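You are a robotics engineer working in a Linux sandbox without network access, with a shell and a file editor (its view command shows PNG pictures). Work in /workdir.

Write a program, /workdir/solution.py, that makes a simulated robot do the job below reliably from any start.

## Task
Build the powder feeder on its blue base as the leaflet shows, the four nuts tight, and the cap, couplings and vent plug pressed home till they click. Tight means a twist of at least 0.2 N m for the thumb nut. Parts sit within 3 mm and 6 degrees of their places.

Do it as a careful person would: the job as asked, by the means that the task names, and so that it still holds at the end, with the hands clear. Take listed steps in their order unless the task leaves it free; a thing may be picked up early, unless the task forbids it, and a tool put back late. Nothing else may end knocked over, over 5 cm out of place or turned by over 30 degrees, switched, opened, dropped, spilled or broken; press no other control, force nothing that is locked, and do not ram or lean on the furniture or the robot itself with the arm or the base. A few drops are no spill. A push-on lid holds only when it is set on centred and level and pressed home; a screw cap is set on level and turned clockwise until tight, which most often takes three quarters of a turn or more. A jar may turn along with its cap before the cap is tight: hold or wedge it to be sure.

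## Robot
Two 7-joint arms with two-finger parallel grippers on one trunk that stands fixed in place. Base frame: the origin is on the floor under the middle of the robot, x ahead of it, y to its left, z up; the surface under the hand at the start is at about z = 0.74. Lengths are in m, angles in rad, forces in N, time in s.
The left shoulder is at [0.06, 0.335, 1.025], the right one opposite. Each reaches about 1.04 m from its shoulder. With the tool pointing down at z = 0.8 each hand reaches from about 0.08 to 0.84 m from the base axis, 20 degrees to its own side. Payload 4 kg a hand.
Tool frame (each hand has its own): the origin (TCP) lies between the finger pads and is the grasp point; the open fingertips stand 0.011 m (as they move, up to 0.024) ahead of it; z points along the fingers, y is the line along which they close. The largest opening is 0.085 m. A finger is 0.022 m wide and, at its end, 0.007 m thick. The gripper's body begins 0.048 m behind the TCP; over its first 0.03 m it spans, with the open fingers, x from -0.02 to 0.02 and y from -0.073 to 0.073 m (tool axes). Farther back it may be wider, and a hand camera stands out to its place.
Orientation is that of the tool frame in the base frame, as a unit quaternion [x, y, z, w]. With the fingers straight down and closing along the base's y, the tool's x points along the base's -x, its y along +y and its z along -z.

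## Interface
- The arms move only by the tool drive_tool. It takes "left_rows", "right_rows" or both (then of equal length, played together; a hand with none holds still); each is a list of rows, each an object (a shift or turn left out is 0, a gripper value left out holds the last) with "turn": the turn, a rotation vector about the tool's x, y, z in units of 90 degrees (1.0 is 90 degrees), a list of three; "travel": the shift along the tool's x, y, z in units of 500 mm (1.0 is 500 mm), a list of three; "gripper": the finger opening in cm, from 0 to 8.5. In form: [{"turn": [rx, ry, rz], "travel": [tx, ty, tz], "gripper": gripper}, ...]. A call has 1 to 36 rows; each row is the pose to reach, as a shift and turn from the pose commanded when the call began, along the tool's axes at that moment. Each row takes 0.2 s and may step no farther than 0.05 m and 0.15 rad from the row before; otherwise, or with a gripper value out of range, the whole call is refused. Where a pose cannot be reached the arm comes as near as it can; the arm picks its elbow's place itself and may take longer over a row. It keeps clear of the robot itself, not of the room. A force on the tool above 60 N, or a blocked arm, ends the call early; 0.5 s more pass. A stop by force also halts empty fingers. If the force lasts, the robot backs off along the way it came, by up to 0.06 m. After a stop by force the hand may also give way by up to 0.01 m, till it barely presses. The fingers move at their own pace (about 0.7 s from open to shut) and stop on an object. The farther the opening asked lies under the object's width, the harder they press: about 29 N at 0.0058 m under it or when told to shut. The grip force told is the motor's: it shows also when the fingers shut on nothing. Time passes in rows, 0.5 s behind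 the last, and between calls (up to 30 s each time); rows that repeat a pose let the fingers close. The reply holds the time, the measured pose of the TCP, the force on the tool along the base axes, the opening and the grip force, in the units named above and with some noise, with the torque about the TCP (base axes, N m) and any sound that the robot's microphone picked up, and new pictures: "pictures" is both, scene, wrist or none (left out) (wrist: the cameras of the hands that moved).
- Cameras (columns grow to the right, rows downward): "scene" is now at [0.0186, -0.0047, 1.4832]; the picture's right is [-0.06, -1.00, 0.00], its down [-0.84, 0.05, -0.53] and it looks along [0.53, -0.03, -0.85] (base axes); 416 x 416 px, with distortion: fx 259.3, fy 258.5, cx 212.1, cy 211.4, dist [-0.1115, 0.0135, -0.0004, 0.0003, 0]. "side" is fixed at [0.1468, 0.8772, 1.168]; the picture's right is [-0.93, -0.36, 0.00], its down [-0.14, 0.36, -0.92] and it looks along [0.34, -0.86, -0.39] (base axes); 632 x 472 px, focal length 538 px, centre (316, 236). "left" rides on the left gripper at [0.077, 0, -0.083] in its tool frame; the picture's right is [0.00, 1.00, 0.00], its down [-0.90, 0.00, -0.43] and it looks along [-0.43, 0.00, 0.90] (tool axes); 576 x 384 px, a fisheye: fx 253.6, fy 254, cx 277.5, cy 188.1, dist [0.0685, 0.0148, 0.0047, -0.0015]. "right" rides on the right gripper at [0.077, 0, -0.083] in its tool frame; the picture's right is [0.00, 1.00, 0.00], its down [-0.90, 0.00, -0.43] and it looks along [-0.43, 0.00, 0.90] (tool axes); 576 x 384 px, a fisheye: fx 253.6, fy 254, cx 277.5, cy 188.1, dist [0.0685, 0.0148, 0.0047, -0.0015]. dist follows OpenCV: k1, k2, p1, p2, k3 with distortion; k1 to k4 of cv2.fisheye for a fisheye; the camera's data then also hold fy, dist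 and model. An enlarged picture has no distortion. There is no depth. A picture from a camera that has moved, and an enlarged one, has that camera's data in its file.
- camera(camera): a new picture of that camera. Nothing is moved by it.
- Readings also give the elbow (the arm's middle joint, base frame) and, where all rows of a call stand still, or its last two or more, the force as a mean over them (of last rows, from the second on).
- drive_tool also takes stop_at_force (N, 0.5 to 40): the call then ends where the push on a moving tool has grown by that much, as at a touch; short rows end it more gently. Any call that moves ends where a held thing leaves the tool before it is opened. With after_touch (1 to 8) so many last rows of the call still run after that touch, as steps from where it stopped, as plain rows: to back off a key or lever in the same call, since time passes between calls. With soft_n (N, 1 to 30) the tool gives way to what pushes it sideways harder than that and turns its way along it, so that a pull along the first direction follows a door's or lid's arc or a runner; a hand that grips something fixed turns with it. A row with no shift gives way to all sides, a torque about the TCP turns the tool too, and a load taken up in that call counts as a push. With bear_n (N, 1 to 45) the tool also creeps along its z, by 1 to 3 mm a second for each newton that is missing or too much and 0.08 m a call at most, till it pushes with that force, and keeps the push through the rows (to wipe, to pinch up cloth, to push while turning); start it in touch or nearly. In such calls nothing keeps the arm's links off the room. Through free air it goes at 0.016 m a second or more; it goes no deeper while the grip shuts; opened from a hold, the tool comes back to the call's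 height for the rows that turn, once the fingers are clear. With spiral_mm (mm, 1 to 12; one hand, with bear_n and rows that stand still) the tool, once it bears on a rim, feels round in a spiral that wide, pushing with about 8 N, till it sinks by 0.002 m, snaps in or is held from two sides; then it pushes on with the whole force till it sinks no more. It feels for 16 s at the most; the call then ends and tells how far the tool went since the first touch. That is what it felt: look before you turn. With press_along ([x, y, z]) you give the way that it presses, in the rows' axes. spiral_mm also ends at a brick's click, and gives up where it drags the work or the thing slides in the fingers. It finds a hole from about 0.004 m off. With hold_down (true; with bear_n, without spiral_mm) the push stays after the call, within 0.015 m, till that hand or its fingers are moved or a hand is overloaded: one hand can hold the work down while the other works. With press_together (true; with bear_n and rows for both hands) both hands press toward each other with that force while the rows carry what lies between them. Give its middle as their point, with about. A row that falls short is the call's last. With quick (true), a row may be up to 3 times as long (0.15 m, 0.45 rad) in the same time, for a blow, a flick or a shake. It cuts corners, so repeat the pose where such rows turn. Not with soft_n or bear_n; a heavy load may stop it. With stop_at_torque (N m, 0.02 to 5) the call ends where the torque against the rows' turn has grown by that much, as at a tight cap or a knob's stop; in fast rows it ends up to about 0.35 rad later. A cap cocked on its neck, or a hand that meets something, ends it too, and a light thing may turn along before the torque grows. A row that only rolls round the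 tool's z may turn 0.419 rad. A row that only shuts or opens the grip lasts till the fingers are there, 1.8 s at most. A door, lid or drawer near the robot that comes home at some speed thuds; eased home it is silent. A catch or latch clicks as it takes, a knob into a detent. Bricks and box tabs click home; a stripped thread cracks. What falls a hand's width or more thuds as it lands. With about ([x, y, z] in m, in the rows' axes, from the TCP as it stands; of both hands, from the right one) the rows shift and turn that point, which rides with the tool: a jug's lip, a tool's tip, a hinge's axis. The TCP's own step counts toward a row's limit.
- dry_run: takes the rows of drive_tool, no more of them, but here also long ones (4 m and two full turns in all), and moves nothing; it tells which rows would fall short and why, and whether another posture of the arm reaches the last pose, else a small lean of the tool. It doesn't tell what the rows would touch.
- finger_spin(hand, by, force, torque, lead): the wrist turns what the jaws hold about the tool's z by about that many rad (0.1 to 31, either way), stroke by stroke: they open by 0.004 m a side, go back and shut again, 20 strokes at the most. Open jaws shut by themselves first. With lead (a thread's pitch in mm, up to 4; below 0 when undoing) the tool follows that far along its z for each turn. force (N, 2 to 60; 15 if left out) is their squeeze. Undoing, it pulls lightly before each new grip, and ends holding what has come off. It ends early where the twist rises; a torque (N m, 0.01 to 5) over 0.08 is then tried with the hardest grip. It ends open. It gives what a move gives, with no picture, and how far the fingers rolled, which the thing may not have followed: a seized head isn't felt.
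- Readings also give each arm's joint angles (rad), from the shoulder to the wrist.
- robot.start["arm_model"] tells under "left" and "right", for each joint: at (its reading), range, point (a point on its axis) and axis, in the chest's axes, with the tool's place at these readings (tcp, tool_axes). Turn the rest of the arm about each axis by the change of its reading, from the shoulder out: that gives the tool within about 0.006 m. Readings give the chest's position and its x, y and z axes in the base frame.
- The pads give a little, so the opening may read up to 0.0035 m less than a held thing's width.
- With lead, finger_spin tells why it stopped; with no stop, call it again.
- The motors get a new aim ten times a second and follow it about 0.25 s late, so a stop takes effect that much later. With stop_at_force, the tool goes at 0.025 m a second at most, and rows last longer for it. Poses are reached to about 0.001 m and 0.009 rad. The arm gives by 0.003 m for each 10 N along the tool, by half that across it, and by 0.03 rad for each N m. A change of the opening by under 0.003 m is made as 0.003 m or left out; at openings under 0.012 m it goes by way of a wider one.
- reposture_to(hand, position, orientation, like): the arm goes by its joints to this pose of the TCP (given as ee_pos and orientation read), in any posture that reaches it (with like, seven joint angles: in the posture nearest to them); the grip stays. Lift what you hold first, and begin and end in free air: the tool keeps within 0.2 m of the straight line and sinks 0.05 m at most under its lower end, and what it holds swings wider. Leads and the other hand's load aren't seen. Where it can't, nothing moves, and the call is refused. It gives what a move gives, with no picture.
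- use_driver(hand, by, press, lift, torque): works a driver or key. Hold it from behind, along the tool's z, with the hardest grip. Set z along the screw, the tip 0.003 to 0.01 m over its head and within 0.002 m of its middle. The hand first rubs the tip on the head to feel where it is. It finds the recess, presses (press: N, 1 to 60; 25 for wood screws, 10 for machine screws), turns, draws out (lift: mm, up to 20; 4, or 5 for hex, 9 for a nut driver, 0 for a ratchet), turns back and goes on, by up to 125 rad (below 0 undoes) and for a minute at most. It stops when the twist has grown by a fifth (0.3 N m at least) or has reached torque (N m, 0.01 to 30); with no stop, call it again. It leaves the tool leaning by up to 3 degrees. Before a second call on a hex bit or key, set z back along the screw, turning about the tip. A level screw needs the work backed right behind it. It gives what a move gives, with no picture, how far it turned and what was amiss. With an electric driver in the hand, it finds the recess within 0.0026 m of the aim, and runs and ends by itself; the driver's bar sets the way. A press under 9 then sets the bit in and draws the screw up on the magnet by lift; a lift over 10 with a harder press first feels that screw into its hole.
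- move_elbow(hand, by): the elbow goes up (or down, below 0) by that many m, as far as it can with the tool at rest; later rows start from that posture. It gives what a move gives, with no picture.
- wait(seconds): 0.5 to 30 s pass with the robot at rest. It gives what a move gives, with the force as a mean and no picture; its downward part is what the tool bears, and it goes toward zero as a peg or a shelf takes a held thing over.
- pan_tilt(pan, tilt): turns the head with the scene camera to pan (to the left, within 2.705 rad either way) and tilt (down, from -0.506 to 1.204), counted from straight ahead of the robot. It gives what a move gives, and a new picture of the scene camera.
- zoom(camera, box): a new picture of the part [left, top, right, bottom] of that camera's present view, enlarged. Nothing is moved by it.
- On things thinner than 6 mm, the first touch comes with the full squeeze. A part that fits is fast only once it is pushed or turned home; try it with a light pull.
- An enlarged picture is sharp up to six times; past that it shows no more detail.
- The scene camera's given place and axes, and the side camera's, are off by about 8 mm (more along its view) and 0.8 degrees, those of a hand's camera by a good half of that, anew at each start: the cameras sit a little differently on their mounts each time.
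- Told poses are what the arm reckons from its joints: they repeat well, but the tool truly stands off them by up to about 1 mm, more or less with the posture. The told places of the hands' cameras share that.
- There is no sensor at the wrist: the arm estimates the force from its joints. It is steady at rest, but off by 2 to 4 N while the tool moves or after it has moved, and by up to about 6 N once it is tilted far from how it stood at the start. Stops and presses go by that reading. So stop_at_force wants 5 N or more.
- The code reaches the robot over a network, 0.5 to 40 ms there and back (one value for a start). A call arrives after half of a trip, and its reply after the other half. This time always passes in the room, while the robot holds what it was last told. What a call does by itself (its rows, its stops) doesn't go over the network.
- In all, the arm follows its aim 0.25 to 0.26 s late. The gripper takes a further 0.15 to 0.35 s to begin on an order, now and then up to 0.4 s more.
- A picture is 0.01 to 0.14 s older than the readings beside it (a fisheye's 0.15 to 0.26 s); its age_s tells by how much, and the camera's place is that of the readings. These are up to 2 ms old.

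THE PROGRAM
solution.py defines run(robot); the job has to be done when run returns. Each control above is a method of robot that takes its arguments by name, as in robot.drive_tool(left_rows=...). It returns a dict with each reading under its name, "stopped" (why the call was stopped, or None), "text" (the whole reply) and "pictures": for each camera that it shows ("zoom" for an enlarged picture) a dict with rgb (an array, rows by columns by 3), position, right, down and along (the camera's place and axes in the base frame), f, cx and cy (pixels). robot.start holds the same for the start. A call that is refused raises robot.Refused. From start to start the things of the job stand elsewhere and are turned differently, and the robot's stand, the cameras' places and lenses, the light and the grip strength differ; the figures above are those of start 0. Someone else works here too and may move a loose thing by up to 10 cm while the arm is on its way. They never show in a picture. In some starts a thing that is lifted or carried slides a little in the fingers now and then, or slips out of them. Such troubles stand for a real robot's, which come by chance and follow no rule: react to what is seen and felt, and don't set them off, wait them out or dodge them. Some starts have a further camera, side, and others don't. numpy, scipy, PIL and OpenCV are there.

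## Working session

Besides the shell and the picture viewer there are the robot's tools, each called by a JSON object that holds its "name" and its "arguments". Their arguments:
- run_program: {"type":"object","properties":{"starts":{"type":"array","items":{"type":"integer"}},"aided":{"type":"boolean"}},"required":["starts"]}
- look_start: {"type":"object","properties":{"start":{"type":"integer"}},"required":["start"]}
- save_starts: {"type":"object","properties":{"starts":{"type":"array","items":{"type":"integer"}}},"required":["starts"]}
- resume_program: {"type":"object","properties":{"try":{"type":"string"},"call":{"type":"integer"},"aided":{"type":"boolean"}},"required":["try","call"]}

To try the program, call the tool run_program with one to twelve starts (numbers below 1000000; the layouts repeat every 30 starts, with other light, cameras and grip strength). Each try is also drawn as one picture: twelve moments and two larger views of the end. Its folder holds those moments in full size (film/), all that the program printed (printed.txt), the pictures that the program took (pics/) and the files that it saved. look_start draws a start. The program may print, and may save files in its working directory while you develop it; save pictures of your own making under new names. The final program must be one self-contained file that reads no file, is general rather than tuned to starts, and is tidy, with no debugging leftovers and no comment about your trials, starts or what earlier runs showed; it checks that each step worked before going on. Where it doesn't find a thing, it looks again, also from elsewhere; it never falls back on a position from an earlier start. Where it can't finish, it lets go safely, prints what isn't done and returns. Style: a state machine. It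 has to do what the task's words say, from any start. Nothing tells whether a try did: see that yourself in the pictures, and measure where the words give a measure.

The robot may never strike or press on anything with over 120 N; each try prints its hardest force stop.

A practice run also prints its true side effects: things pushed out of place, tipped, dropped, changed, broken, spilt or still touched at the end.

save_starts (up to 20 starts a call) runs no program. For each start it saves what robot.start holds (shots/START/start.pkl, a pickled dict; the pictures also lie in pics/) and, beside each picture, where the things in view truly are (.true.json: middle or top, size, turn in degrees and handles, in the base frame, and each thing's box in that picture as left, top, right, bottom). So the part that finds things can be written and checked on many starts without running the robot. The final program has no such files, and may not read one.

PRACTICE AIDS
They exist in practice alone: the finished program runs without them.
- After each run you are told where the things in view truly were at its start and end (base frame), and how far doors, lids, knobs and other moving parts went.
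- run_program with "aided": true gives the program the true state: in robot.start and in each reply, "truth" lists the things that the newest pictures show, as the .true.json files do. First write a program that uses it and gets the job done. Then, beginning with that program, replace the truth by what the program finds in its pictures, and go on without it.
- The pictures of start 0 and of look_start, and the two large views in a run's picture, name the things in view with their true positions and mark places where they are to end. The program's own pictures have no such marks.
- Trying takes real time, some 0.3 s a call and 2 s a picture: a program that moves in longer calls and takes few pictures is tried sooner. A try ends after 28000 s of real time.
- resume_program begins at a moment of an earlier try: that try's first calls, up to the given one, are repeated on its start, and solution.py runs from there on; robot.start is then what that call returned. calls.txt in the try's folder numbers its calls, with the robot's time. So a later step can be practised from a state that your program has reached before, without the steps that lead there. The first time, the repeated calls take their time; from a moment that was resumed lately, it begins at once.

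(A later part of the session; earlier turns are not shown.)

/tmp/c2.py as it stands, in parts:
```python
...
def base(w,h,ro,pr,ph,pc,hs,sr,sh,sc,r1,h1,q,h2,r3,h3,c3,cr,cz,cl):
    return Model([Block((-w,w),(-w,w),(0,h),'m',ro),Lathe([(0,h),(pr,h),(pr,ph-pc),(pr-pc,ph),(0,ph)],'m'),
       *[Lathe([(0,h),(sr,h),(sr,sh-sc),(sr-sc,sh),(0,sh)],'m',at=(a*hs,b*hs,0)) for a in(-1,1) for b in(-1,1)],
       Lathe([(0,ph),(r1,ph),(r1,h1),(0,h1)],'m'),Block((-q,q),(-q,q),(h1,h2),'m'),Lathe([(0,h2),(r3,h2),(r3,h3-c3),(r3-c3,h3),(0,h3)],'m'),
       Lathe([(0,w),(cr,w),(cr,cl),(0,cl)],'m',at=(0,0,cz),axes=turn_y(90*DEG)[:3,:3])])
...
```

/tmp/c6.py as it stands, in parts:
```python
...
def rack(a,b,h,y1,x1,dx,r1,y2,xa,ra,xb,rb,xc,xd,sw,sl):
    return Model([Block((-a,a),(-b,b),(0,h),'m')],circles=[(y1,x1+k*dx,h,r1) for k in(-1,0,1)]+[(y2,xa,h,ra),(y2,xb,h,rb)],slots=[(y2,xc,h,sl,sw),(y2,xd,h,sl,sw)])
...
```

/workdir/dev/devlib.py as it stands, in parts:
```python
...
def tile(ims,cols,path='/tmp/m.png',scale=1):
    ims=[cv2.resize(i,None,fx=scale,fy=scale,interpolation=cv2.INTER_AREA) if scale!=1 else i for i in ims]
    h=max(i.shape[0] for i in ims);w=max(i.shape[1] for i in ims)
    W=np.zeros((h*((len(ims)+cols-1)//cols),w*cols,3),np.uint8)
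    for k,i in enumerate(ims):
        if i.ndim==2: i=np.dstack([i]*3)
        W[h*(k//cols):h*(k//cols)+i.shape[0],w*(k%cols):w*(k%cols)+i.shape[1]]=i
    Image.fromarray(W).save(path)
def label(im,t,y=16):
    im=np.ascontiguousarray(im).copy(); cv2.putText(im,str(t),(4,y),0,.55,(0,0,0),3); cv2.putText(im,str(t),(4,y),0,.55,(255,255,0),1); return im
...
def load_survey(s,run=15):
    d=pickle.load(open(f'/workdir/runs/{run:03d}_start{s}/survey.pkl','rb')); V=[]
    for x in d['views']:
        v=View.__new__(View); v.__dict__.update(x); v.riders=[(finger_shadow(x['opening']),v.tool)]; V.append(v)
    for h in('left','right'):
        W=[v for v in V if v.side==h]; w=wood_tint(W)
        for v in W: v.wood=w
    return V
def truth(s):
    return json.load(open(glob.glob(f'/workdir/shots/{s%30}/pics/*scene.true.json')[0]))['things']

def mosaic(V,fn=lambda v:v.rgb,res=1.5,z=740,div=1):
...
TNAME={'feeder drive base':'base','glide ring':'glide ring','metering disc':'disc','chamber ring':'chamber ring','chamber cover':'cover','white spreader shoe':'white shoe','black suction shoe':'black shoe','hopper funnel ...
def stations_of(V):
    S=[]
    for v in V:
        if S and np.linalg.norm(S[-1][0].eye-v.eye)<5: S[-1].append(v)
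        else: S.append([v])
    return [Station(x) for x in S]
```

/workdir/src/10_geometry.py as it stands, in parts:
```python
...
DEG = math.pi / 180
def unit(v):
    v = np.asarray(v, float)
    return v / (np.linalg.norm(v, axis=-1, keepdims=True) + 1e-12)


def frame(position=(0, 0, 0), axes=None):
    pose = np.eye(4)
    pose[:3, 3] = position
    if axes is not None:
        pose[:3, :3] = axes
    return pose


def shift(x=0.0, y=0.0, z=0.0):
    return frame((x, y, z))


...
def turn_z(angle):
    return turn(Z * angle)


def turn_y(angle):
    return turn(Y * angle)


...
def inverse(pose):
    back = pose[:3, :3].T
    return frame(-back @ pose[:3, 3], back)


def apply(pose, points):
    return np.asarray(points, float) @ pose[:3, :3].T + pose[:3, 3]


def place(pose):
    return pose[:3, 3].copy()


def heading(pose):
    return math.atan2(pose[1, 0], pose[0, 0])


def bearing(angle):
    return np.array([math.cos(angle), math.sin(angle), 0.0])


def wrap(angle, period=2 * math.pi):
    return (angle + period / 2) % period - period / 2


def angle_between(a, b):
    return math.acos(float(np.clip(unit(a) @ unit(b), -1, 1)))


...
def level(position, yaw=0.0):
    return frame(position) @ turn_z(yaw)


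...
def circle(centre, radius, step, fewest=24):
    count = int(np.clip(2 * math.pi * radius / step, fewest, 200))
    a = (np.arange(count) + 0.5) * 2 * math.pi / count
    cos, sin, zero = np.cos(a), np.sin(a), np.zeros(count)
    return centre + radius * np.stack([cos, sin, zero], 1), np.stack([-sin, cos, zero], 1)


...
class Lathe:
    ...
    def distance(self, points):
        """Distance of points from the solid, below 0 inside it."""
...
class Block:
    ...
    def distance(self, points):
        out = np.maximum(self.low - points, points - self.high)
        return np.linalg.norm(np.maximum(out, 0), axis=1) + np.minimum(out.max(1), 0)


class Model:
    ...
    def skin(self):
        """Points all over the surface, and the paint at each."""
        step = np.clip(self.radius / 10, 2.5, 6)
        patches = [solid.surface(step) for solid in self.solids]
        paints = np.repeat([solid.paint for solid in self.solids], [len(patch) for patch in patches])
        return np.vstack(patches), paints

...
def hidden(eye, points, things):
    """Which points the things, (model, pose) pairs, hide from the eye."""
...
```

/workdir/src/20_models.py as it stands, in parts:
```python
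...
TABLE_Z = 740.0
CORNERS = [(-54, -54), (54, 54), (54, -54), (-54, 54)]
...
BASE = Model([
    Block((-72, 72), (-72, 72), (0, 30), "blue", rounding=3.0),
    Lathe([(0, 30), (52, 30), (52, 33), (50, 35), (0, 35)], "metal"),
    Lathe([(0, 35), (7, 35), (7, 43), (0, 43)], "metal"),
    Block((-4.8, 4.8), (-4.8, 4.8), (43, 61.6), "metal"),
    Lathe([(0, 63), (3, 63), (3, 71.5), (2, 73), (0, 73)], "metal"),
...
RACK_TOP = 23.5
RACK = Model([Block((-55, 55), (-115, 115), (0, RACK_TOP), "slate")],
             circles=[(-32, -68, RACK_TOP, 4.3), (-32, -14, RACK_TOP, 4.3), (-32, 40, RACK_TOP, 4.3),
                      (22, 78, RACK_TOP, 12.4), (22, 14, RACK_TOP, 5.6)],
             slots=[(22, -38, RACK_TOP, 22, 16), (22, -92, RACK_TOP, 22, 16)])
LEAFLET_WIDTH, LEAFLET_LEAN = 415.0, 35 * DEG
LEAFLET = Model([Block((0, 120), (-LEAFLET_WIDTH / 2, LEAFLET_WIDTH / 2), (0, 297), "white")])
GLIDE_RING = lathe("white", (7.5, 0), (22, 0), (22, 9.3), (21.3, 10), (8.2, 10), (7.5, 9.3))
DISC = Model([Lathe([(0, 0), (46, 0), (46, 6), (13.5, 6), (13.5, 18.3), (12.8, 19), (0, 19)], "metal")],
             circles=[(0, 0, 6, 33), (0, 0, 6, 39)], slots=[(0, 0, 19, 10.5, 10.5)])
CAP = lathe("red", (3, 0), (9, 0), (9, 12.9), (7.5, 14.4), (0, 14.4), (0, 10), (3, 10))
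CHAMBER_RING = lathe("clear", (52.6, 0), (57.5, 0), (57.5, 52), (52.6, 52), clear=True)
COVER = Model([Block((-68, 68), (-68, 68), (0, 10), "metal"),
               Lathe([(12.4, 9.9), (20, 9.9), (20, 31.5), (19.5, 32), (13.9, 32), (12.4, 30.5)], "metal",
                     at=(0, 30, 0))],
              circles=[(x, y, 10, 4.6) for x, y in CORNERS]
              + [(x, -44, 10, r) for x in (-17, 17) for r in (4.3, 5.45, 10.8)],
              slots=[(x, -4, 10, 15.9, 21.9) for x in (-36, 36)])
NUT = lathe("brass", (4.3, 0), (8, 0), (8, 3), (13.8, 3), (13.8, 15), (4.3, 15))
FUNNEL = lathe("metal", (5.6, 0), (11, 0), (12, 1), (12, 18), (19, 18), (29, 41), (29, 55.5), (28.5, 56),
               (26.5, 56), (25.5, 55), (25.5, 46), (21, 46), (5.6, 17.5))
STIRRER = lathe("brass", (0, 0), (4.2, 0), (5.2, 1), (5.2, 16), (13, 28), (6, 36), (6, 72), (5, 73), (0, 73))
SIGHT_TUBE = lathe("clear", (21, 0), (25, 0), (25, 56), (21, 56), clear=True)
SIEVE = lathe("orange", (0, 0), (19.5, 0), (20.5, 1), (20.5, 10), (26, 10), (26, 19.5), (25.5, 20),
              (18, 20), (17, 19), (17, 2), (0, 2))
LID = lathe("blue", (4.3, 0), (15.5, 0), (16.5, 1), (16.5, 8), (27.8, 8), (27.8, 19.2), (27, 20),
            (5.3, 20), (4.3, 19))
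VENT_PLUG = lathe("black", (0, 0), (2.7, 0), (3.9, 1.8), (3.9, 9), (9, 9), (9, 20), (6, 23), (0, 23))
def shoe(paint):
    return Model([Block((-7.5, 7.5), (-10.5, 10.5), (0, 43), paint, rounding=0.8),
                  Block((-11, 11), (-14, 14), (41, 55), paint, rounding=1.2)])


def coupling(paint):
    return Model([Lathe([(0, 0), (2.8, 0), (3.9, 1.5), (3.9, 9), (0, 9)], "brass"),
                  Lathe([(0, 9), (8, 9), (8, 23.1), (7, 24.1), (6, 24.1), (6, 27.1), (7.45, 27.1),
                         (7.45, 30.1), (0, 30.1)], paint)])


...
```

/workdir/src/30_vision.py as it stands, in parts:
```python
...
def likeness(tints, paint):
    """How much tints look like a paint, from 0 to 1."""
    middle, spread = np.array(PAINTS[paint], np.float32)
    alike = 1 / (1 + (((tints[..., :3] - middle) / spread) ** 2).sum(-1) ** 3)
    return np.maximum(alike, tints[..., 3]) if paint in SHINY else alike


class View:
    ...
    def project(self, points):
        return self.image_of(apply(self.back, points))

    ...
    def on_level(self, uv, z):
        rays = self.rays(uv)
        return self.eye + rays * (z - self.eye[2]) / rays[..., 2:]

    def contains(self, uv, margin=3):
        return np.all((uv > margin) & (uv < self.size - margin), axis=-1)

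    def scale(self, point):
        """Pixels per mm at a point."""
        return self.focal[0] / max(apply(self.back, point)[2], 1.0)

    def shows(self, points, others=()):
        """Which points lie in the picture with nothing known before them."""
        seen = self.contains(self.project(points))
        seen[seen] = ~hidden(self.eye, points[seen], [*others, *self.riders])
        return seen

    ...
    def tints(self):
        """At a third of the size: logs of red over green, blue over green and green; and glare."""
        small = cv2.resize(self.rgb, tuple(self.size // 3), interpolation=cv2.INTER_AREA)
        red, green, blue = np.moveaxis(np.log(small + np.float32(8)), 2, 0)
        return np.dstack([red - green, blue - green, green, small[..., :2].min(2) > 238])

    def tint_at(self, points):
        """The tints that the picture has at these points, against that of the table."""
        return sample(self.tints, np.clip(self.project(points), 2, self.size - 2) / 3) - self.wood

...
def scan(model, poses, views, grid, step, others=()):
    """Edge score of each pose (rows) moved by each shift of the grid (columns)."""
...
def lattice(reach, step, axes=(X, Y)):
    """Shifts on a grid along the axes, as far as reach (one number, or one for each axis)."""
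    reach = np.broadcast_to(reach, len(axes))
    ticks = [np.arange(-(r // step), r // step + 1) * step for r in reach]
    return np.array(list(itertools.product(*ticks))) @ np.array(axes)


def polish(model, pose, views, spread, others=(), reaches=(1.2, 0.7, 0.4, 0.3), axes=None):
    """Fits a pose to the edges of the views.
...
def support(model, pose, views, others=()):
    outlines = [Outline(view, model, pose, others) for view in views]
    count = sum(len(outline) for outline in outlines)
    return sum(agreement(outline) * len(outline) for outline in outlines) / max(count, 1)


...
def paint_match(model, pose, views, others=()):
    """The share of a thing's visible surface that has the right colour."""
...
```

```bash
cd /workdir
cat > src/25_parts.py <<'EOF'


# ---------------------------------------------------------------------------
# How the parts rest and how they are held
# ---------------------------------------------------------------------------


@dataclass(frozen=True)
class Grip:
    """A line along which the fingers may close on a part.

    It runs along the part's y axis, turned by spin, through the point (0, offset, height).
    The fingertips stay above floor.
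    """

    width: float
    height: float
    floor: float
    offset: float = 0.0
    spin: float = 0.0


def all_round(width, height, floor, offset=0.0):
    return tuple(Grip(width, height, floor, offset, spin * DEG) for spin in range(0, 360 if offset else 180, 15))


@dataclass(frozen=True, eq=False)
class Kind:
    """A kind of thing. It fits its place in so many turns about its axis; 0 stands for any.

    leans are the angles from upright at which it can also rest; sockets are its places in the rack.
    """

    name: str
    model: Model
    paint: str
    turns: int = 0
    grips: tuple = ()
    leans: tuple = ()
    sockets: tuple = ()

    @functools.cached_property
    def rests(self):
        """Its poses on a level surface through the origin, the upright one first."""
        found = []
        for lean in (0, *self.leans):
            for spin in [grip.spin for grip in self.grips] if lean % 180 and self.turns else (0,):
                pose = turn_y(lean * DEG) @ turn_z(-spin)
                found.append(frame(-apply(pose, self.model.middle) * [1, 1, 0]
                                   - Z * apply(pose, self.model.corners)[:, 2].min()) @ pose)
        return found


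def rack_socket(x, y, depth):
    return shift(x, y, RACK_TOP - depth)


STEM_SOCKETS = tuple(rack_socket(-32, y, 9) for y in (-68, -14, 40))
SHOE_GRIPS = (Grip(28, 48.5, 43), Grip(22, 48.5, 43, spin=90 * DEG))

KINDS = {kind.name: kind for kind in [
    Kind("rack", RACK, "slate", 1),
    Kind("base", BASE, "blue", 1),
    Kind("cover", COVER, "metal", 1, (Grip(40, 22, 12, offset=30),)),
    Kind("disc", DISC, "metal", 4, all_round(27, 13, 7.5)),
    Kind("chamber ring", CHAMBER_RING, "clear", 0, all_round(5.4, 40, 28, offset=55.1)),
    Kind("lid", LID, "blue", 0, all_round(56, 14.5, 9.5), (90, 180)),
    Kind("sieve", SIEVE, "orange", 0, all_round(52, 15.5, 11.5), (90, 180)),
    Kind("funnel", FUNNEL, "metal", 0, all_round(58, 49, 40), (67, 180), (rack_socket(22, 78, 18),)),
    Kind("glide ring", GLIDE_RING, "white", 0, all_round(44, 5.5, 1.5), (90,)),
    Kind("sight tube", SIGHT_TUBE, "clear", 0, all_round(50, 43, 30), (90,)),
    Kind("white shoe", shoe("white"), "white", 2, SHOE_GRIPS, (85, 180)),
    Kind("black shoe", shoe("black"), "black", 2, SHOE_GRIPS, (85, 180)),
    Kind("stirrer", STIRRER, "brass", 0, all_round(12, 66, 58), (74, 99), (rack_socket(22, 14, 16),)),
    Kind("green coupling", coupling("green"), "green", 0, all_round(16, 19, 11.5), (90, 180), STEM_SOCKETS),
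    Kind("yellow coupling", coupling("yellow"), "yellow", 0, all_round(16, 19, 11.5), (90, 180), STEM_SOCKETS),
    Kind("nut", NUT, "brass", 0, all_round(27.6, 8.5, 3), (90, 180)),
    Kind("cap", CAP, "red", 0, all_round(18, 7.5, 2), (90, 180)),
    Kind("vent plug", VENT_PLUG, "black", 0, all_round(18, 15.5, 11), (90, 180), STEM_SOCKETS)]}
EOF
cat > src/35_search.py <<'EOF'


# ---------------------------------------------------------------------------
# Finding things on the table
# ---------------------------------------------------------------------------

CELL = 3.0
GROUND = np.stack(np.meshgrid(np.arange(90, 1200, CELL), np.arange(-870, 960, CELL), TABLE_Z,
                              indexing="ij"), -1)[:, :, 0].astype(np.float32)
PLAUSIBLE, CERTAIN = 0.38, 0.7


def peaks(values, gap, least):
    """Indices of the local maxima of a map, gap cells apart at least."""
    size = 2 * int(gap) + 1
    tops = (values >= cv2.dilate(values, np.ones((size, size), np.uint8))) & (values > least)
    return [tuple(index) for index in np.argwhere(tops)]


def overlap(a, b):
    """Whether two shapes, (model, pose) pairs, would lie well inside each other."""
    (small, small_pose), (large, large_pose) = sorted((a, b), key=lambda shape: shape[0].radius)
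    relative = inverse(large_pose) @ small_pose
    if np.linalg.norm(apply(relative, small.middle) - large.middle) > small.radius + large.radius:
        return False
    return np.mean(large.distance(apply(relative, small.skin[0])) < -2.5) > 0.3


class Station:
    """The views from one place, laid out on the table's plane."""

    def __init__(self, views):
        self.views, self.eye = views, views[0].eye
        self.tints = np.zeros((*GROUND.shape[:2], 4), np.float32)
        self.seen = np.zeros(GROUND.shape[:2], bool)
        for view in views:
            seen = view.shows(GROUND.reshape(-1, 3)).reshape(self.seen.shape)
            self.tints[seen] = view.tint_at(GROUND[seen])
            self.seen |= seen
        self.unexplained = self.seen.copy()

    def paint_map(self, paint):
        found = np.zeros(self.seen.shape, np.float32)
        found[self.unexplained] = likeness(self.tints[self.unexplained], paint)
        return found

    def along_sight(self, points, z):
        """Where the sight lines through the points are at the height z."""
        return self.eye + (points - self.eye) * (z - self.eye[2]) / (points[..., 2:] - self.eye[2])

    def views_of(self, point, radius=0.0):
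        return [view for view in self.views if view.contains(view.project(point), -radius * view.scale(point))]

    def share_shown(self, model, pose, others):
        points = apply(pose, model.skin[0][::3])
        return float(np.any([view.shows(points, others) for view in self.views], axis=0).mean())


def table_extent(stations):
    """The table top's least and greatest x and y."""
    wood = np.max([station.paint_map("wood") for station in stations], axis=0) > 0.5
    labels, _ = ndimage.label(ndimage.binary_opening(wood, iterations=2))
    wood = labels == np.bincount(labels[labels > 0]).argmax()
    rows, columns = (np.flatnonzero(count > 0.2 * count.max()) for count in (wood.sum(1), wood.sum(0)))
    return GROUND[rows[0], columns[0], :2], GROUND[rows[-1], columns[-1], :2]


def find_leaflet(stations):
    """The leaflet's pose, from the straight line on which its paper meets the table."""
    count = np.maximum(np.sum([station.seen for station in stations], axis=0), 1).astype(np.float32)
    wood, white, grey = (sum(station.paint_map(paint) for station in stations) / count
                         for paint in ("wood", "white", "metal"))
    offsets = np.stack(np.meshgrid(*[np.arange(-255, 256, CELL)] * 2, 0, indexing="ij"), -1)[:, :, 0]

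    def mean(values, area):
        return cv2.filter2D(values, -1, area / area.sum(), borderType=cv2.BORDER_CONSTANT)

    best, found = 0.3, None
    for yaw in np.arange(-21, 21.1, 1.5) * DEG:
        behind, aside = offsets @ bearing(yaw), np.abs(offsets @ bearing(yaw + 90 * DEG)) - LEAFLET_WIDTH / 2
        score = (mean(np.maximum(white, grey), (aside < 0) & (np.abs(behind - 8) < 8))
                 * mean(wood, (aside < 0) & (np.abs(behind + 8) < 8))
                 * (0.2 + mean(wood, (np.abs(aside - 20) < 15) & (np.abs(behind - 8) < 8))))
        if score.max() > best:
            best, spot = score.max(), GROUND[np.unravel_index(score.argmax(), score.shape)]
            found = level(spot, yaw) @ turn_y(LEAFLET_LEAN)
    return found


@dataclass(eq=False)
class Find:
    """A pose at which a station seems to show a thing, and how well, from 0 to 1."""

    kind: Kind
    pose: np.ndarray
    station: Station
    score: float

    def claims(self, other):
        """Whether this find takes up the pixels that the other one rests on."""
        points = apply(other.pose, other.kind.model.skin[0])
        covered = hidden(other.station.eye, other.station.along_sight(points, 0.0), [(self.kind.model, self.pose)])
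        gap = np.linalg.norm(apply(self.pose, self.kind.model.middle) - apply(other.pose, other.kind.model.middle))
        return covered.mean() > 0.4 or gap < 0.6 * min(self.kind.model.radius, other.kind.model.radius)


class Search:
    """Finds things in the views of some stations, leaving out the shapes that are known."""

    def __init__(self, stations, known, extent):
        self.stations, self.known = stations, []
        on_table = np.all((GROUND[..., :2] > extent[0]) & (GROUND[..., :2] < extent[1]), axis=2)
        for station in stations:
            station.unexplained = station.seen & on_table
        for shape in known:
            self.explain(shape)

    def explain(self, shape):
        self.known.append(shape)
        for station in self.stations:
            station.unexplained[station.unexplained] = ~hidden(station.eye, GROUND[station.unexplained], [shape])

    def clues(self, kind, station):
        """Strength and place, on the table's plane, of what might be such a thing."""
        radius = kind.model.radius
        blobs = cv2.GaussianBlur(station.paint_map(kind.paint), (0, 0), 0.4 * radius / CELL)
        found = [(blobs[index], GROUND[index]) for index in peaks(blobs, 0.5 * radius / CELL, 0.1)]
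        if kind.paint == "clear":
            found += [clue for view in station.views for clue in self.rim_clues(kind, station, view)]
        return found

    def rim_clues(self, kind, station, view):
        """Clues from edges alone, for an upright thing that has hardly any colour."""
        middle = view.on_level(view.size / 2, TABLE_Z)
        grid = lattice(0.55 * view.size[0] / view.scale(middle), CELL)
        side = math.isqrt(len(grid))
        scores = scan(kind.model, [level(middle)], [view], grid, CELL).astype(np.float32).reshape(side, side)
        middles = (middle + kind.model.middle + grid).reshape(side, side, 3)
        return [(3 * scores[index], station.along_sight(middles[index], TABLE_Z))
                for index in peaks(scores, 0.7 * kind.model.radius / CELL, 0.15)]

    def judge(self, kind, pose, station):
        model = kind.model
        shown = station.share_shown(model, pose, self.known)
        if shown < 0.3 or any(overlap((model, pose), shape) for shape in self.known):
            return Find(kind, pose, station, 0.0)
        views = station.views_of(apply(pose, model.middle), model.radius)
        colour = min(1, 0.2 + 1.3 * paint_match(model, pose, views, self.known))
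        usual = 1.0 if pose[2, 2] > -0.9 else 0.9
        return Find(kind, pose, station,
                    support(model, pose, views, self.known) * colour * min(1, 0.4 + shown) * usual)

    def best_of(self, kind, poses, station, reach, keep=1):
        """Shifts and fits the poses; gives the likeliest ones."""
        model = kind.model
        views = station.views_of(apply(poses[0], model.middle), 0.7 * model.radius)
        step = np.clip(model.radius / 14, 1.2, 6)
        grid = lattice(reach, step)
        scores = scan(model, poses, views, grid, step, self.known)
        fitted = [polish(model, frame(grid[scores[k].argmax()]) @ poses[k], views, (step, step, 0, 0, 0, 0.1),
                         self.known, reaches=(1.5 * step, 0.8 * step, 1.0, 0.5))
                  for k in np.argsort(-scores.max(1))[:keep]]
        return [self.judge(kind, pose, station) for pose in fitted]

    def follow(self, kind, station, point, floor=TABLE_Z, enough=CERTAIN):
        """The best of the ways in which the thing may rest on the sight line through a point."""
        finds = []
        for rest in kind.rests:
            spot = station.along_sight(point, floor + apply(rest, kind.model.middle)[2]) * [1, 1, 0] + floor * Z
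            span = 360 if abs(rest[2, 2]) < 0.99 else 360 // kind.turns if kind.turns else 1
            yaws = np.arange(0, span, 6 if kind.model.radius > 80 else 12) * DEG
            finds += self.best_of(kind, [level(spot, yaw) @ rest for yaw in yaws], station,
                                  0.45 * kind.model.radius + 3, keep=2)
            if max(find.score for find in finds) > enough:
                break
        return max(finds, key=lambda find: find.score)

    def second_opinion(self, find):
        """The find with its score averaged over all the stations that show its place."""
        scores, weights = [], []
        for station in self.stations:
            shown = station.share_shown(find.kind.model, find.pose, self.known)
            if station is find.station or shown > 0.6:
                seen = find if station is find.station else self.best_of(find.kind, [find.pose], station, 5)[0]
                scores.append(seen.score)
                weights.append(shown ** 2 + 0.01)
        return Find(find.kind, find.pose, find.station, float(np.average(scores, weights=weights)))

    def candidates(self, kind, places=(), wanted=1):
        """Finds of one kind: at the given places, and wherever the table shows a clue."""
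        finds = [self.best_of(kind, [pose], station, 3)[0]
                 for pose in places for station in self.stations if station.views_of(place(pose))]
        clues = [(strength * unit(station.eye - point)[2], station, point)
                 for station in self.stations for strength, point in self.clues(kind, station)]
        tries = 0
        for _, station, point in sorted(clues, key=lambda clue: -clue[0]):
            good = [apply(find.pose, kind.model.middle) for find in finds if find.score > CERTAIN]
            if len(good) >= wanted or tries >= 12 + 2 * wanted:
                break
            if all(np.linalg.norm(station.along_sight(point, middle[2]) - middle) > kind.model.radius
                   for middle in good):
                finds.append(self.follow(kind, station, point))
                tries += 1
        finds = [find for find in finds if find.score > PLAUSIBLE]
        if finds and kind.turns == 1:
            best = max(finds, key=lambda find: find.score)
            finds = [self.judge(kind, best.pose @ turn_z(k * 90 * DEG), best.station) for k in range(4)]
        return [self.second_opinion(find) for find in finds if find.score > PLAUSIBLE]


# ---------------------------------------------------------------------------
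# What is known of the table
# ---------------------------------------------------------------------------


@dataclass(eq=False)
class Thing:
    kind: Kind
    pose: np.ndarray = None
    fitted: bool = False

    @property
    def shape(self):
        return self.kind.model, self.pose

    @property
    def middle(self):
        return apply(self.pose, self.kind.model.middle)

    @property
    def upright(self):
        return self.pose[2, 2] > 0.9


class World:
    def __init__(self):
        self.things = [Thing(kind) for kind in KINDS.values() for _ in range(4 if kind.name == "nut" else 1)]
        self.rack, self.base = self.named("rack"), self.named("base")
        self.base.fitted = True
        self.leaflet = self.extent = None

    def named(self, name):
        return next(thing for thing in self.things if thing.kind.name == name)

    def missing(self):
        return [thing for thing in self.things if thing.pose is None]

    def shapes(self, *but):
        found = [thing.shape for thing in self.things if thing.pose is not None and thing not in but]
        return found if self.leaflet is None else [*found, (LEAFLET, self.leaflet)]

    def cloud(self, *but):
        """Points on the surfaces of everything on the table."""
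        return np.vstack([np.zeros((0, 3)), *(apply(pose, model.skin[0]) for model, pose in self.shapes(*but))])

    def measured(self, thing, pose):
        """Takes a new pose of a thing; what is built on the base moves as one."""
        if thing.fitted:
            change = pose @ inverse(thing.pose)
            for other in self.things:
                if other.fitted:
                    other.pose = change @ other.pose
        thing.pose = pose

    def sockets(self, kind):
        return [] if self.rack.pose is None else [self.rack.pose @ socket for socket in kind.sockets]

    def find_missing(self, stations):
        """Looks for all things without a pose: the large ones in turn, then the small ones together."""
        search = Search(stations, self.shapes(), self.extent)
        for thing in self.missing():
            if thing.kind.model.radius > 45:
                self.assign(search, search.candidates(thing.kind))
        kinds = [thing.kind for thing in self.missing() if thing.kind.model.radius <= 45]
        self.assign(search, [find for kind in dict.fromkeys(kinds)
                             for find in search.candidates(kind, self.sockets(kind), kinds.count(kind))])

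    def assign(self, search, finds):
        taken = []
        for find in sorted(finds, key=lambda find: -find.score):
            thing = next((thing for thing in self.missing() if thing.kind is find.kind), None)
            if thing and find.score > PLAUSIBLE and not any(other.claims(find) for other in taken):
                thing.pose, thing.score = find.pose, find.score
                taken.append(find)
                search.explain(thing.shape)
EOF
cat > /tmp/t9.py <<'EOF'
exec(open('/workdir/dev/devlib.py').read())
cv2.setNumThreads(1)
for s in map(int,sys.argv[2:]):
    V=load_survey(s,int(sys.argv[1])); t0=time.time(); S=stations_of(V); W=World(); W.extent=table_extent(S); W.leaflet=find_leaflet(S); lf=W.leaflet
    W.find_missing(S); T=truth(s)
    print('==',s,*W.extent,None if lf is None else (place(lf)[:2],round(heading(lf)/DEG,1)),'%.1fs'%(time.time()-t0),' '.join('%.0f'%(100*t.score) for t in W.things if t.pose is not None))
    nn=0
    for th in W.things:
        k=th.kind
        if th.pose is None: print('   ',k.name,'NONE'); continue
        c=th.middle; tt=[t for t in T if TNAME[t['name']]==k.name]; lean=angle_between(th.pose[:3,2],Z)/DEG
        e=min([(np.linalg.norm(1000*np.array(t['centre'][:2])-c[:2]),wrap(heading(th.pose)-t['yaw']*DEG,2*math.pi/max(k.turns,1))/DEG if k.turns else 0) for t in tt],default=(0,0))
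        bad=e[0]>4 or abs(e[1])>10
        if k.name=='nut' and bad: nn+=1; bad=nn>1
        if bad or th.score<.55 or (lean>1)!=(k.name.split()[-1] in('coupling','plug')): print(f'    {k.name:16s} {th.score:.2f} {c} lean {lean:.0f} yaw {heading(th.pose)/DEG:.0f} err {e[0]:.1f} {e[1]:.0f}')
    pickle.dump(({i:t.pose for i,t in enumerate(W.things)},W.extent,W.leaflet),open(f'/workdir/dev/worlds/{s}.pkl','wb'))
    im=mosaic(V).astype(np.uint8).copy(); Image.fromarray(im).save(f'/workdir/dev/worlds/{s}.jpg')
EOF
mkdir -p dev/worlds; export OMP_NUM_THREADS=1 OPENBLAS_NUM_THREADS=1; (python /tmp/t9.py 16 10 11 13 14 15 16 > /tmp/a.txt 2>&1 & python /tmp/t9.py 16 17 18 19 20 22 23 > /tmp/b.txt 2>&1; wait); cat /tmp/a.txt /tmp/b.txt
```

```text
== 10 [ 351. -597.] [1047.  699.] (array([828., 228.]), 0.0) 24.4s 93 68 86 93 85 68 68 69 72 83 94 83 78 77 66 83 82 76 69 83 75
    disc             0.93 [458.65 413.94 749.5 ] lean 0 yaw 60 err 1.0 -11
== 11 [ 204. -696.] [897. 597.] (array([663., 219.]), -6.0) 26.0s 92 77 75 83 80 66 68 73 67 64 83 91 78 69 83 79 77 55 75 66
    yellow coupling NONE
== 13 [ 252. -597.] [945. 699.] (array([687., 366.]), -3.0) 21.5s 94 74 84 88 85 63 62 74 74 79 69 79 84 78 70 80 75 70 52 72 71
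    nut              0.52 [ 312.42 -127.8   747.5 ] lean 0 yaw -0 err 0.6 0
== 14 [ 402. -546.] [1062.  744.] (array([840., 360.]), 3.0) 24.0s 85 71 74 83 80 65 68 73 63 81 93 71 80 64 64 81 80 80 80 71 63
== 15 [ 252. -597.] [948. 696.] (array([672., 387.]), 4.5) 16.2s 92 75 85 86 80 71 73 73 74 77 79 72 83 77 77 87 86 78 70 91 75
== 16 [ 303. -549.] [999. 744.] (array([762., 342.]), 6.0) 27.6s 87 73 80 92 79 60 70 74 68 78 76 76 83 69 71 78 75 69 67 67 69
== 17 [ 303. -549.] [996. 744.] (array([723., 447.]), 6.0) 22.2s 86 76 90 95 85 68 72 71 74 79 84 84 74 79 69 85 82 82 67 76 72
== 18 [ 351. -648.] [1047.  648.] (array([816., 315.]), -6.0) 25.9s 89 72 93 91 80 64 74 76 76 85 78 87 83 70 63 78 77 74 74 79 69
== 19 [ 252. -597.] [948. 696.] (array([723., 297.]), 0.0) 22.3s 93 78 91 91 80 64 54 76 73 83 73 72 80 73 73 84 83 81 72 67 78
    sieve            0.54 [ 363.12 -188.71  750.  ] lean 0 yaw 0 err 2.5 0
== 20 [ 252. -498.] [948. 747.] (array([705., 387.]), 9.0) 20.0s 95 84 88 90 83 72 69 73 74 81 83 78 78 62 79 83 81 80 80 73 79
== 22 [ 402. -498.] [1050.  738.] (array([822., 495.]), 1.5) 21.7s 91 80 85 86 82 66 60 74 71 83 77 84 76 69 67 84 83 83 83 77 71
    disc             0.86 [567.65 546.12 749.5 ] lean 0 yaw 0 err 0.9 -12
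== 23 [ 252. -597.] [948. 696.] (array([663., 354.]), 4.5) 23.5s 93 69 71 85 79 66 70 70 67 80 76 82 78 77 72 84 84 82 64 70 73
```

```bash
cd /workdir && cat > /tmp/t11.py <<'EOF'
exec(open('/workdir/dev/devlib.py').read())
ims=[]
for s in (10,11,13,14,15,16,17,18,19,20,22,23):
    im=np.array(Image.open(f'dev/worlds/{s}.jpg')); P,ext,lf=pickle.load(open(f'dev/worlds/{s}.pkl','rb')); W=World()
    for i,t in enumerate(W.things):
        if P[i] is not None and t.kind.name.split()[-1] in('coupling','plug'):
            q=place(P[i]); cv2.circle(im,(int((750-q[1])/1.5),int((1050-q[0])/1.5)),24,(255,0,255),1)
    ims.append(label(im[:560,60:940],s))
tile(ims,3,scale=.75)
EOF
python /tmp/t11.py
```

```text
(no output)
```

View /tmp/m.png

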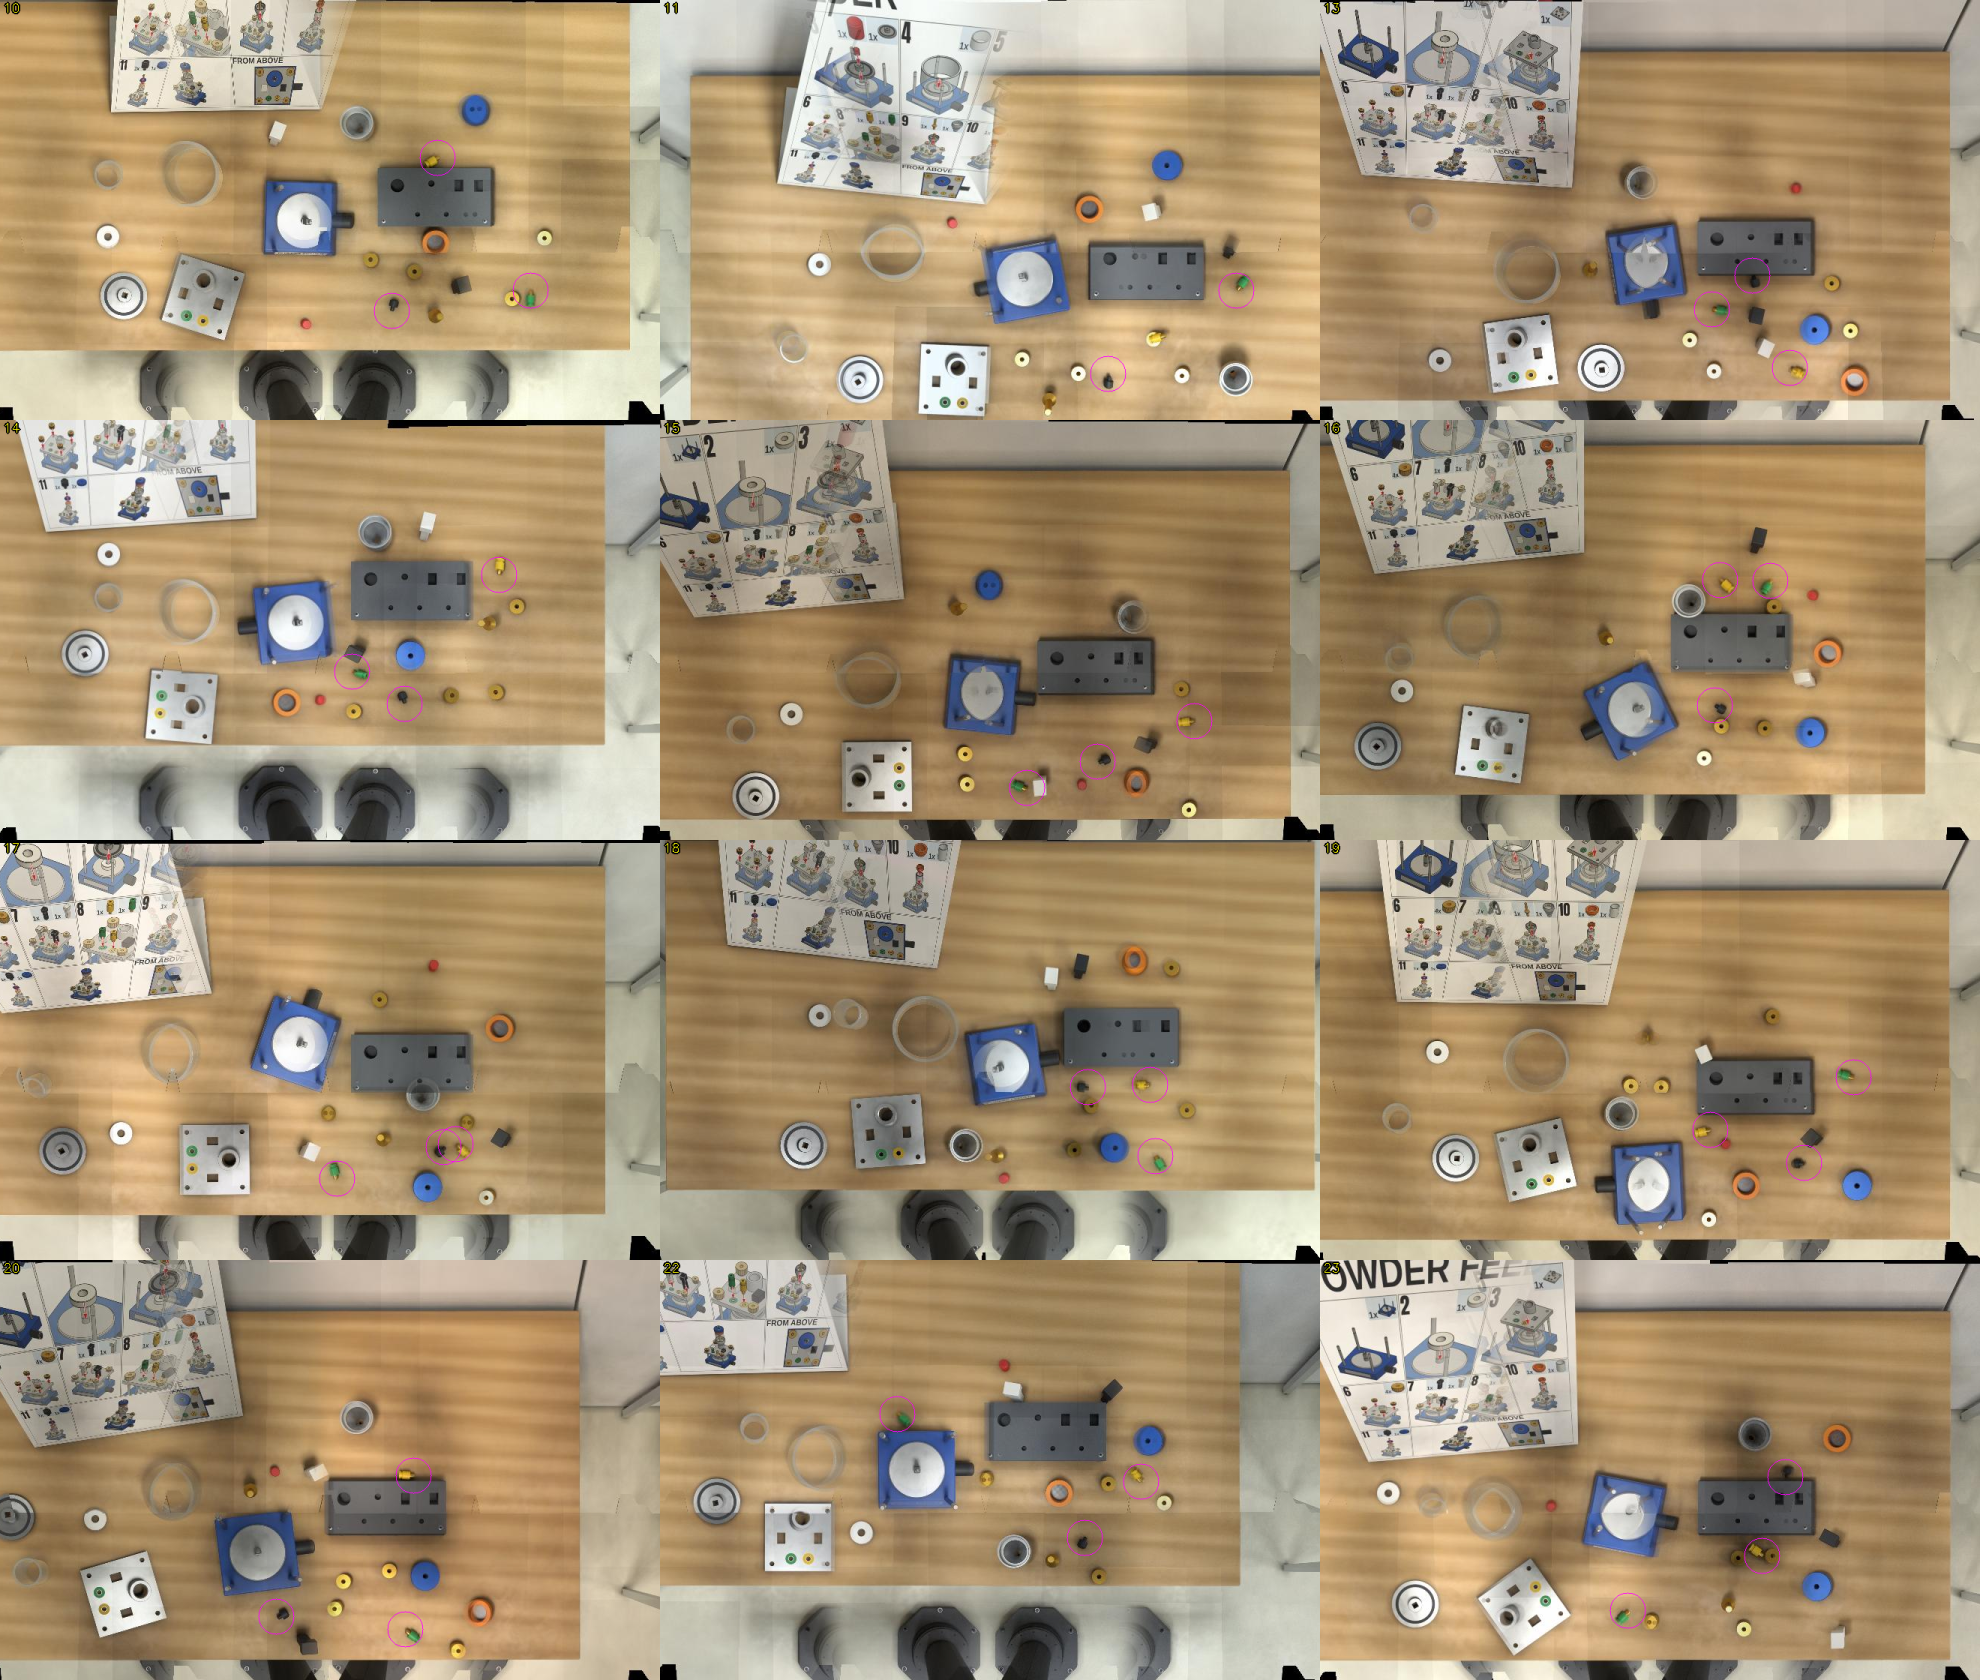

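```bash
cd /workdir && cat > /tmp/t12.py <<'EOF'
exec(open('/workdir/dev/devlib.py').read())
ims=[]
for s,name in ((11,(373,-330,750)),(10,'yellow coupling'),(20,'yellow coupling'),(13,'vent plug'),(23,'vent plug'),(22,'green coupling'),(23,'yellow coupling'),(16,'vent plug')):
    V=load_survey(s,16); P,ext,lf=pickle.load(open(f'dev/worlds/{s}.pkl','rb')); W=World()
    for i,t in enumerate(W.things): t.pose=P[i]
    c=np.array(name,float) if not isinstance(name,str) else W.named(name).middle
    U=sorted([v for v in V if v.shows(c[None])[0]],key=lambda v:np.linalg.norm(v.project(c)-288))
    U=[U[0]]+[v for v in U if np.linalg.norm(v.eye-U[0].eye)>50][:1]
    for v in U:
        u=v.project(c); h=int(42*v.scale(c))
        im=cv2.getRectSubPix(v.rgb,(2*h,2*h),tuple(map(float,u))); ims.append(label(cv2.resize(im,(380,380),interpolation=cv2.INTER_CUBIC),f'{s} {c[0]:.0f},{c[1]:.0f} eye {v.eye[0]:.0f},{v.eye[1]:.0f}'))
tile(ims,5)
EOF
python /tmp/t12.py
```

```text
(no output)
```

View /tmp/m.png

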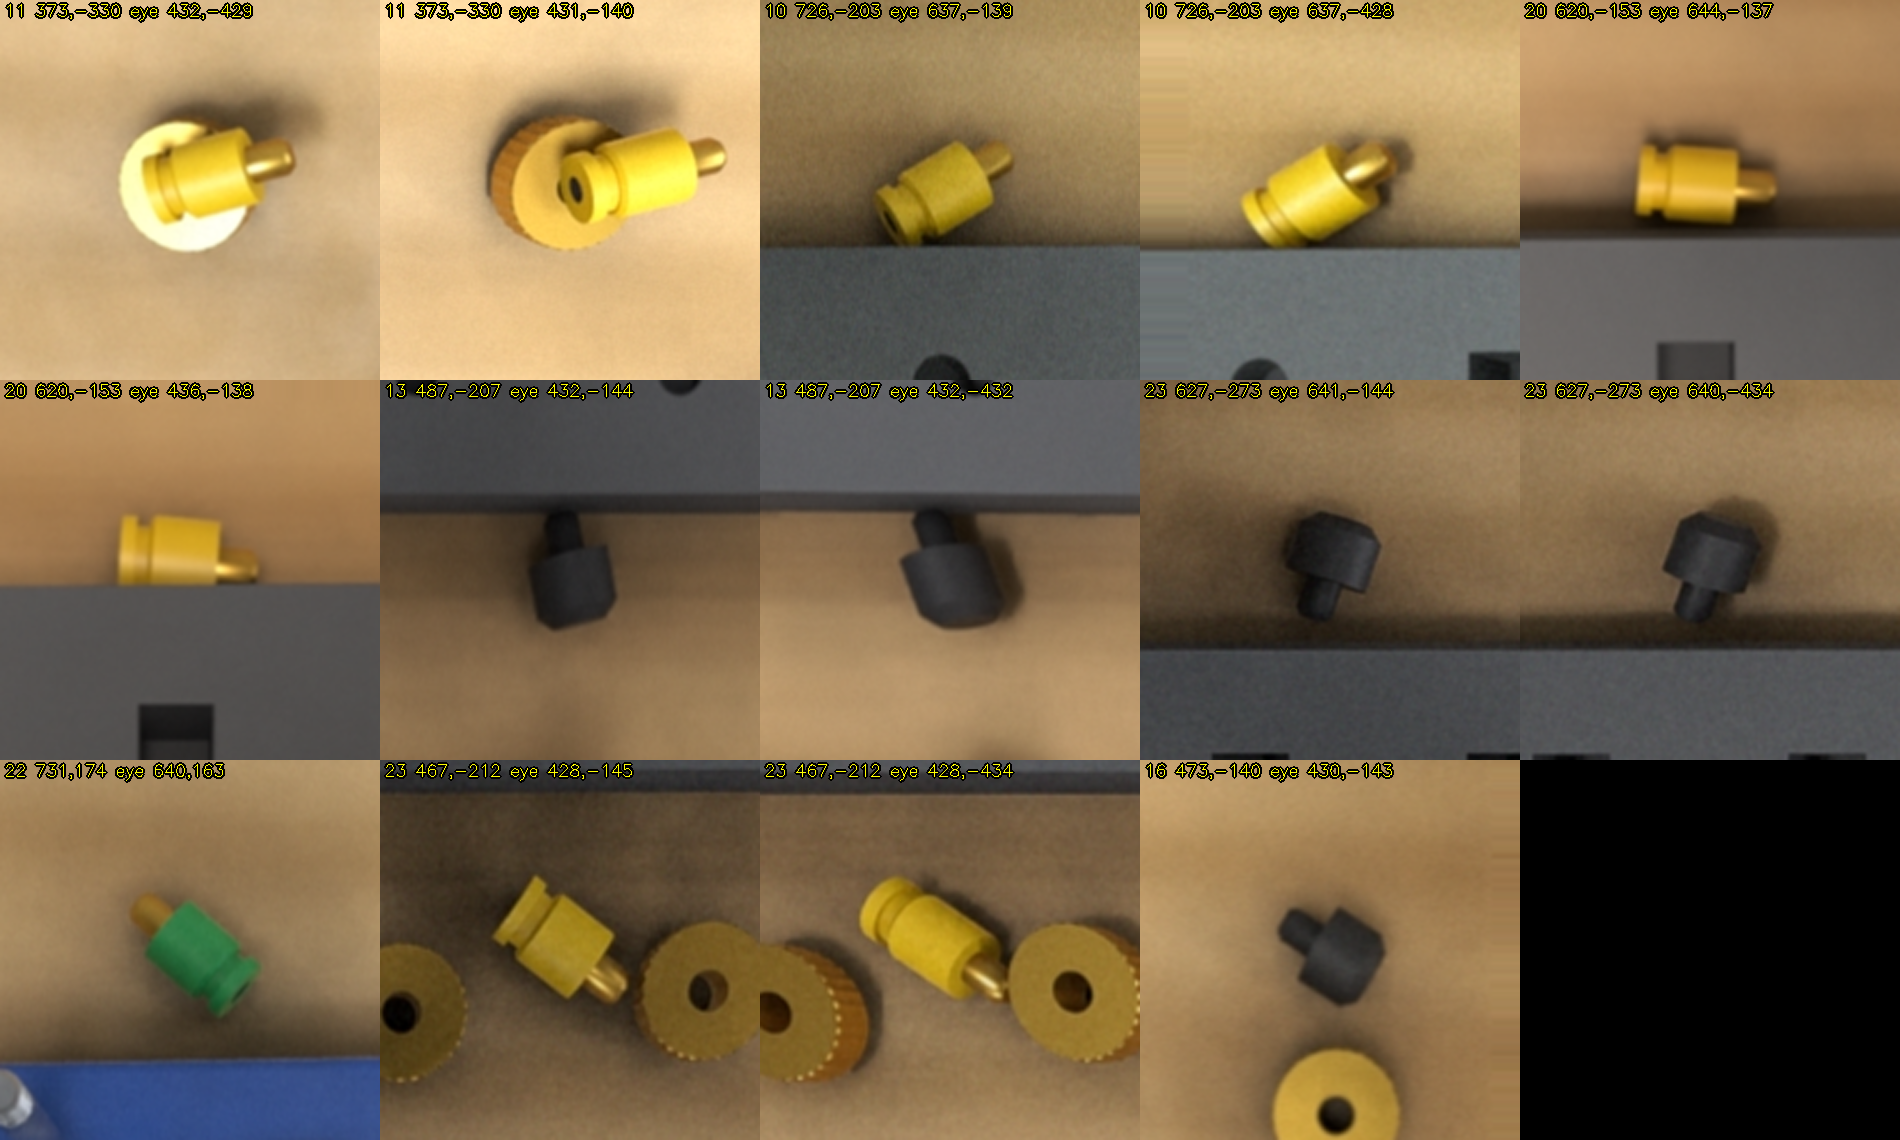

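```bash
cd /workdir
cat > /tmp/t13.py <<'EOF'
exec(open('/workdir/dev/devlib.py').read())
R=[]
for s in range(30):
    t=[t for t in truth(s) if 'base' in t['name']][0]
    p=level((t['centre'][0]*1000,t['centre'][1]*1000,740),t['yaw']*DEG)@shift(x=-18)
    d=[min(np.linalg.norm(apply(p,(x,y,121+309.5))-[60,k*335,1024.6]) for k in(1,-1)) for x,y in CORNERS]
    R.append((round(max(d)),s))
print(sorted(R)[::-1][:12])
m=pickle.load(open('shots/0/start.pkl','rb'))['arm_model']['left']; print(m['range']); print(np.array(m['point'])*1000); print(np.array(m['axis'])); print(m['at'])
EOF
python /tmp/t13.py
```

```text
[(728, 14), (719, 24), (715, 17), (707, 26), (706, 21), (704, 10), (686, 22), (685, 1), (683, 8), (680, 5), (676, 3), (674, 18)]
[[-3.05433, 3.05433], [-2.19911, 2.19911], [-3.05433, 3.05433], [0.03491, 2.53073], [-3.05433, 3.05433], [-2.04204, 2.04204], [-3.05433, 3.05433]]
[[  60.   330.  -128.4]
 [  60.1  335.4    0. ]
 [ 140.9  339.9  194.3]
 [ 217.6  333.2  390.2]
 [ 365.9  192.8  347.9]
 [ 443.1  123.7  325.6]
 [ 443.   123.6  158.1]]
[[ 0.    0.   -1.  ]
 [ 0.02  1.    0.  ]
 [ 0.38 -0.01  0.92]
 [ 0.61  0.76 -0.24]
 [ 0.73 -0.65 -0.21]
 [ 0.67  0.75  0.  ]
 [ 0.    0.   -1.  ]]
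[0.02304, 0.3934, -0.68958, 1.47969, 0.2522, 1.35874, 2.41274]
```

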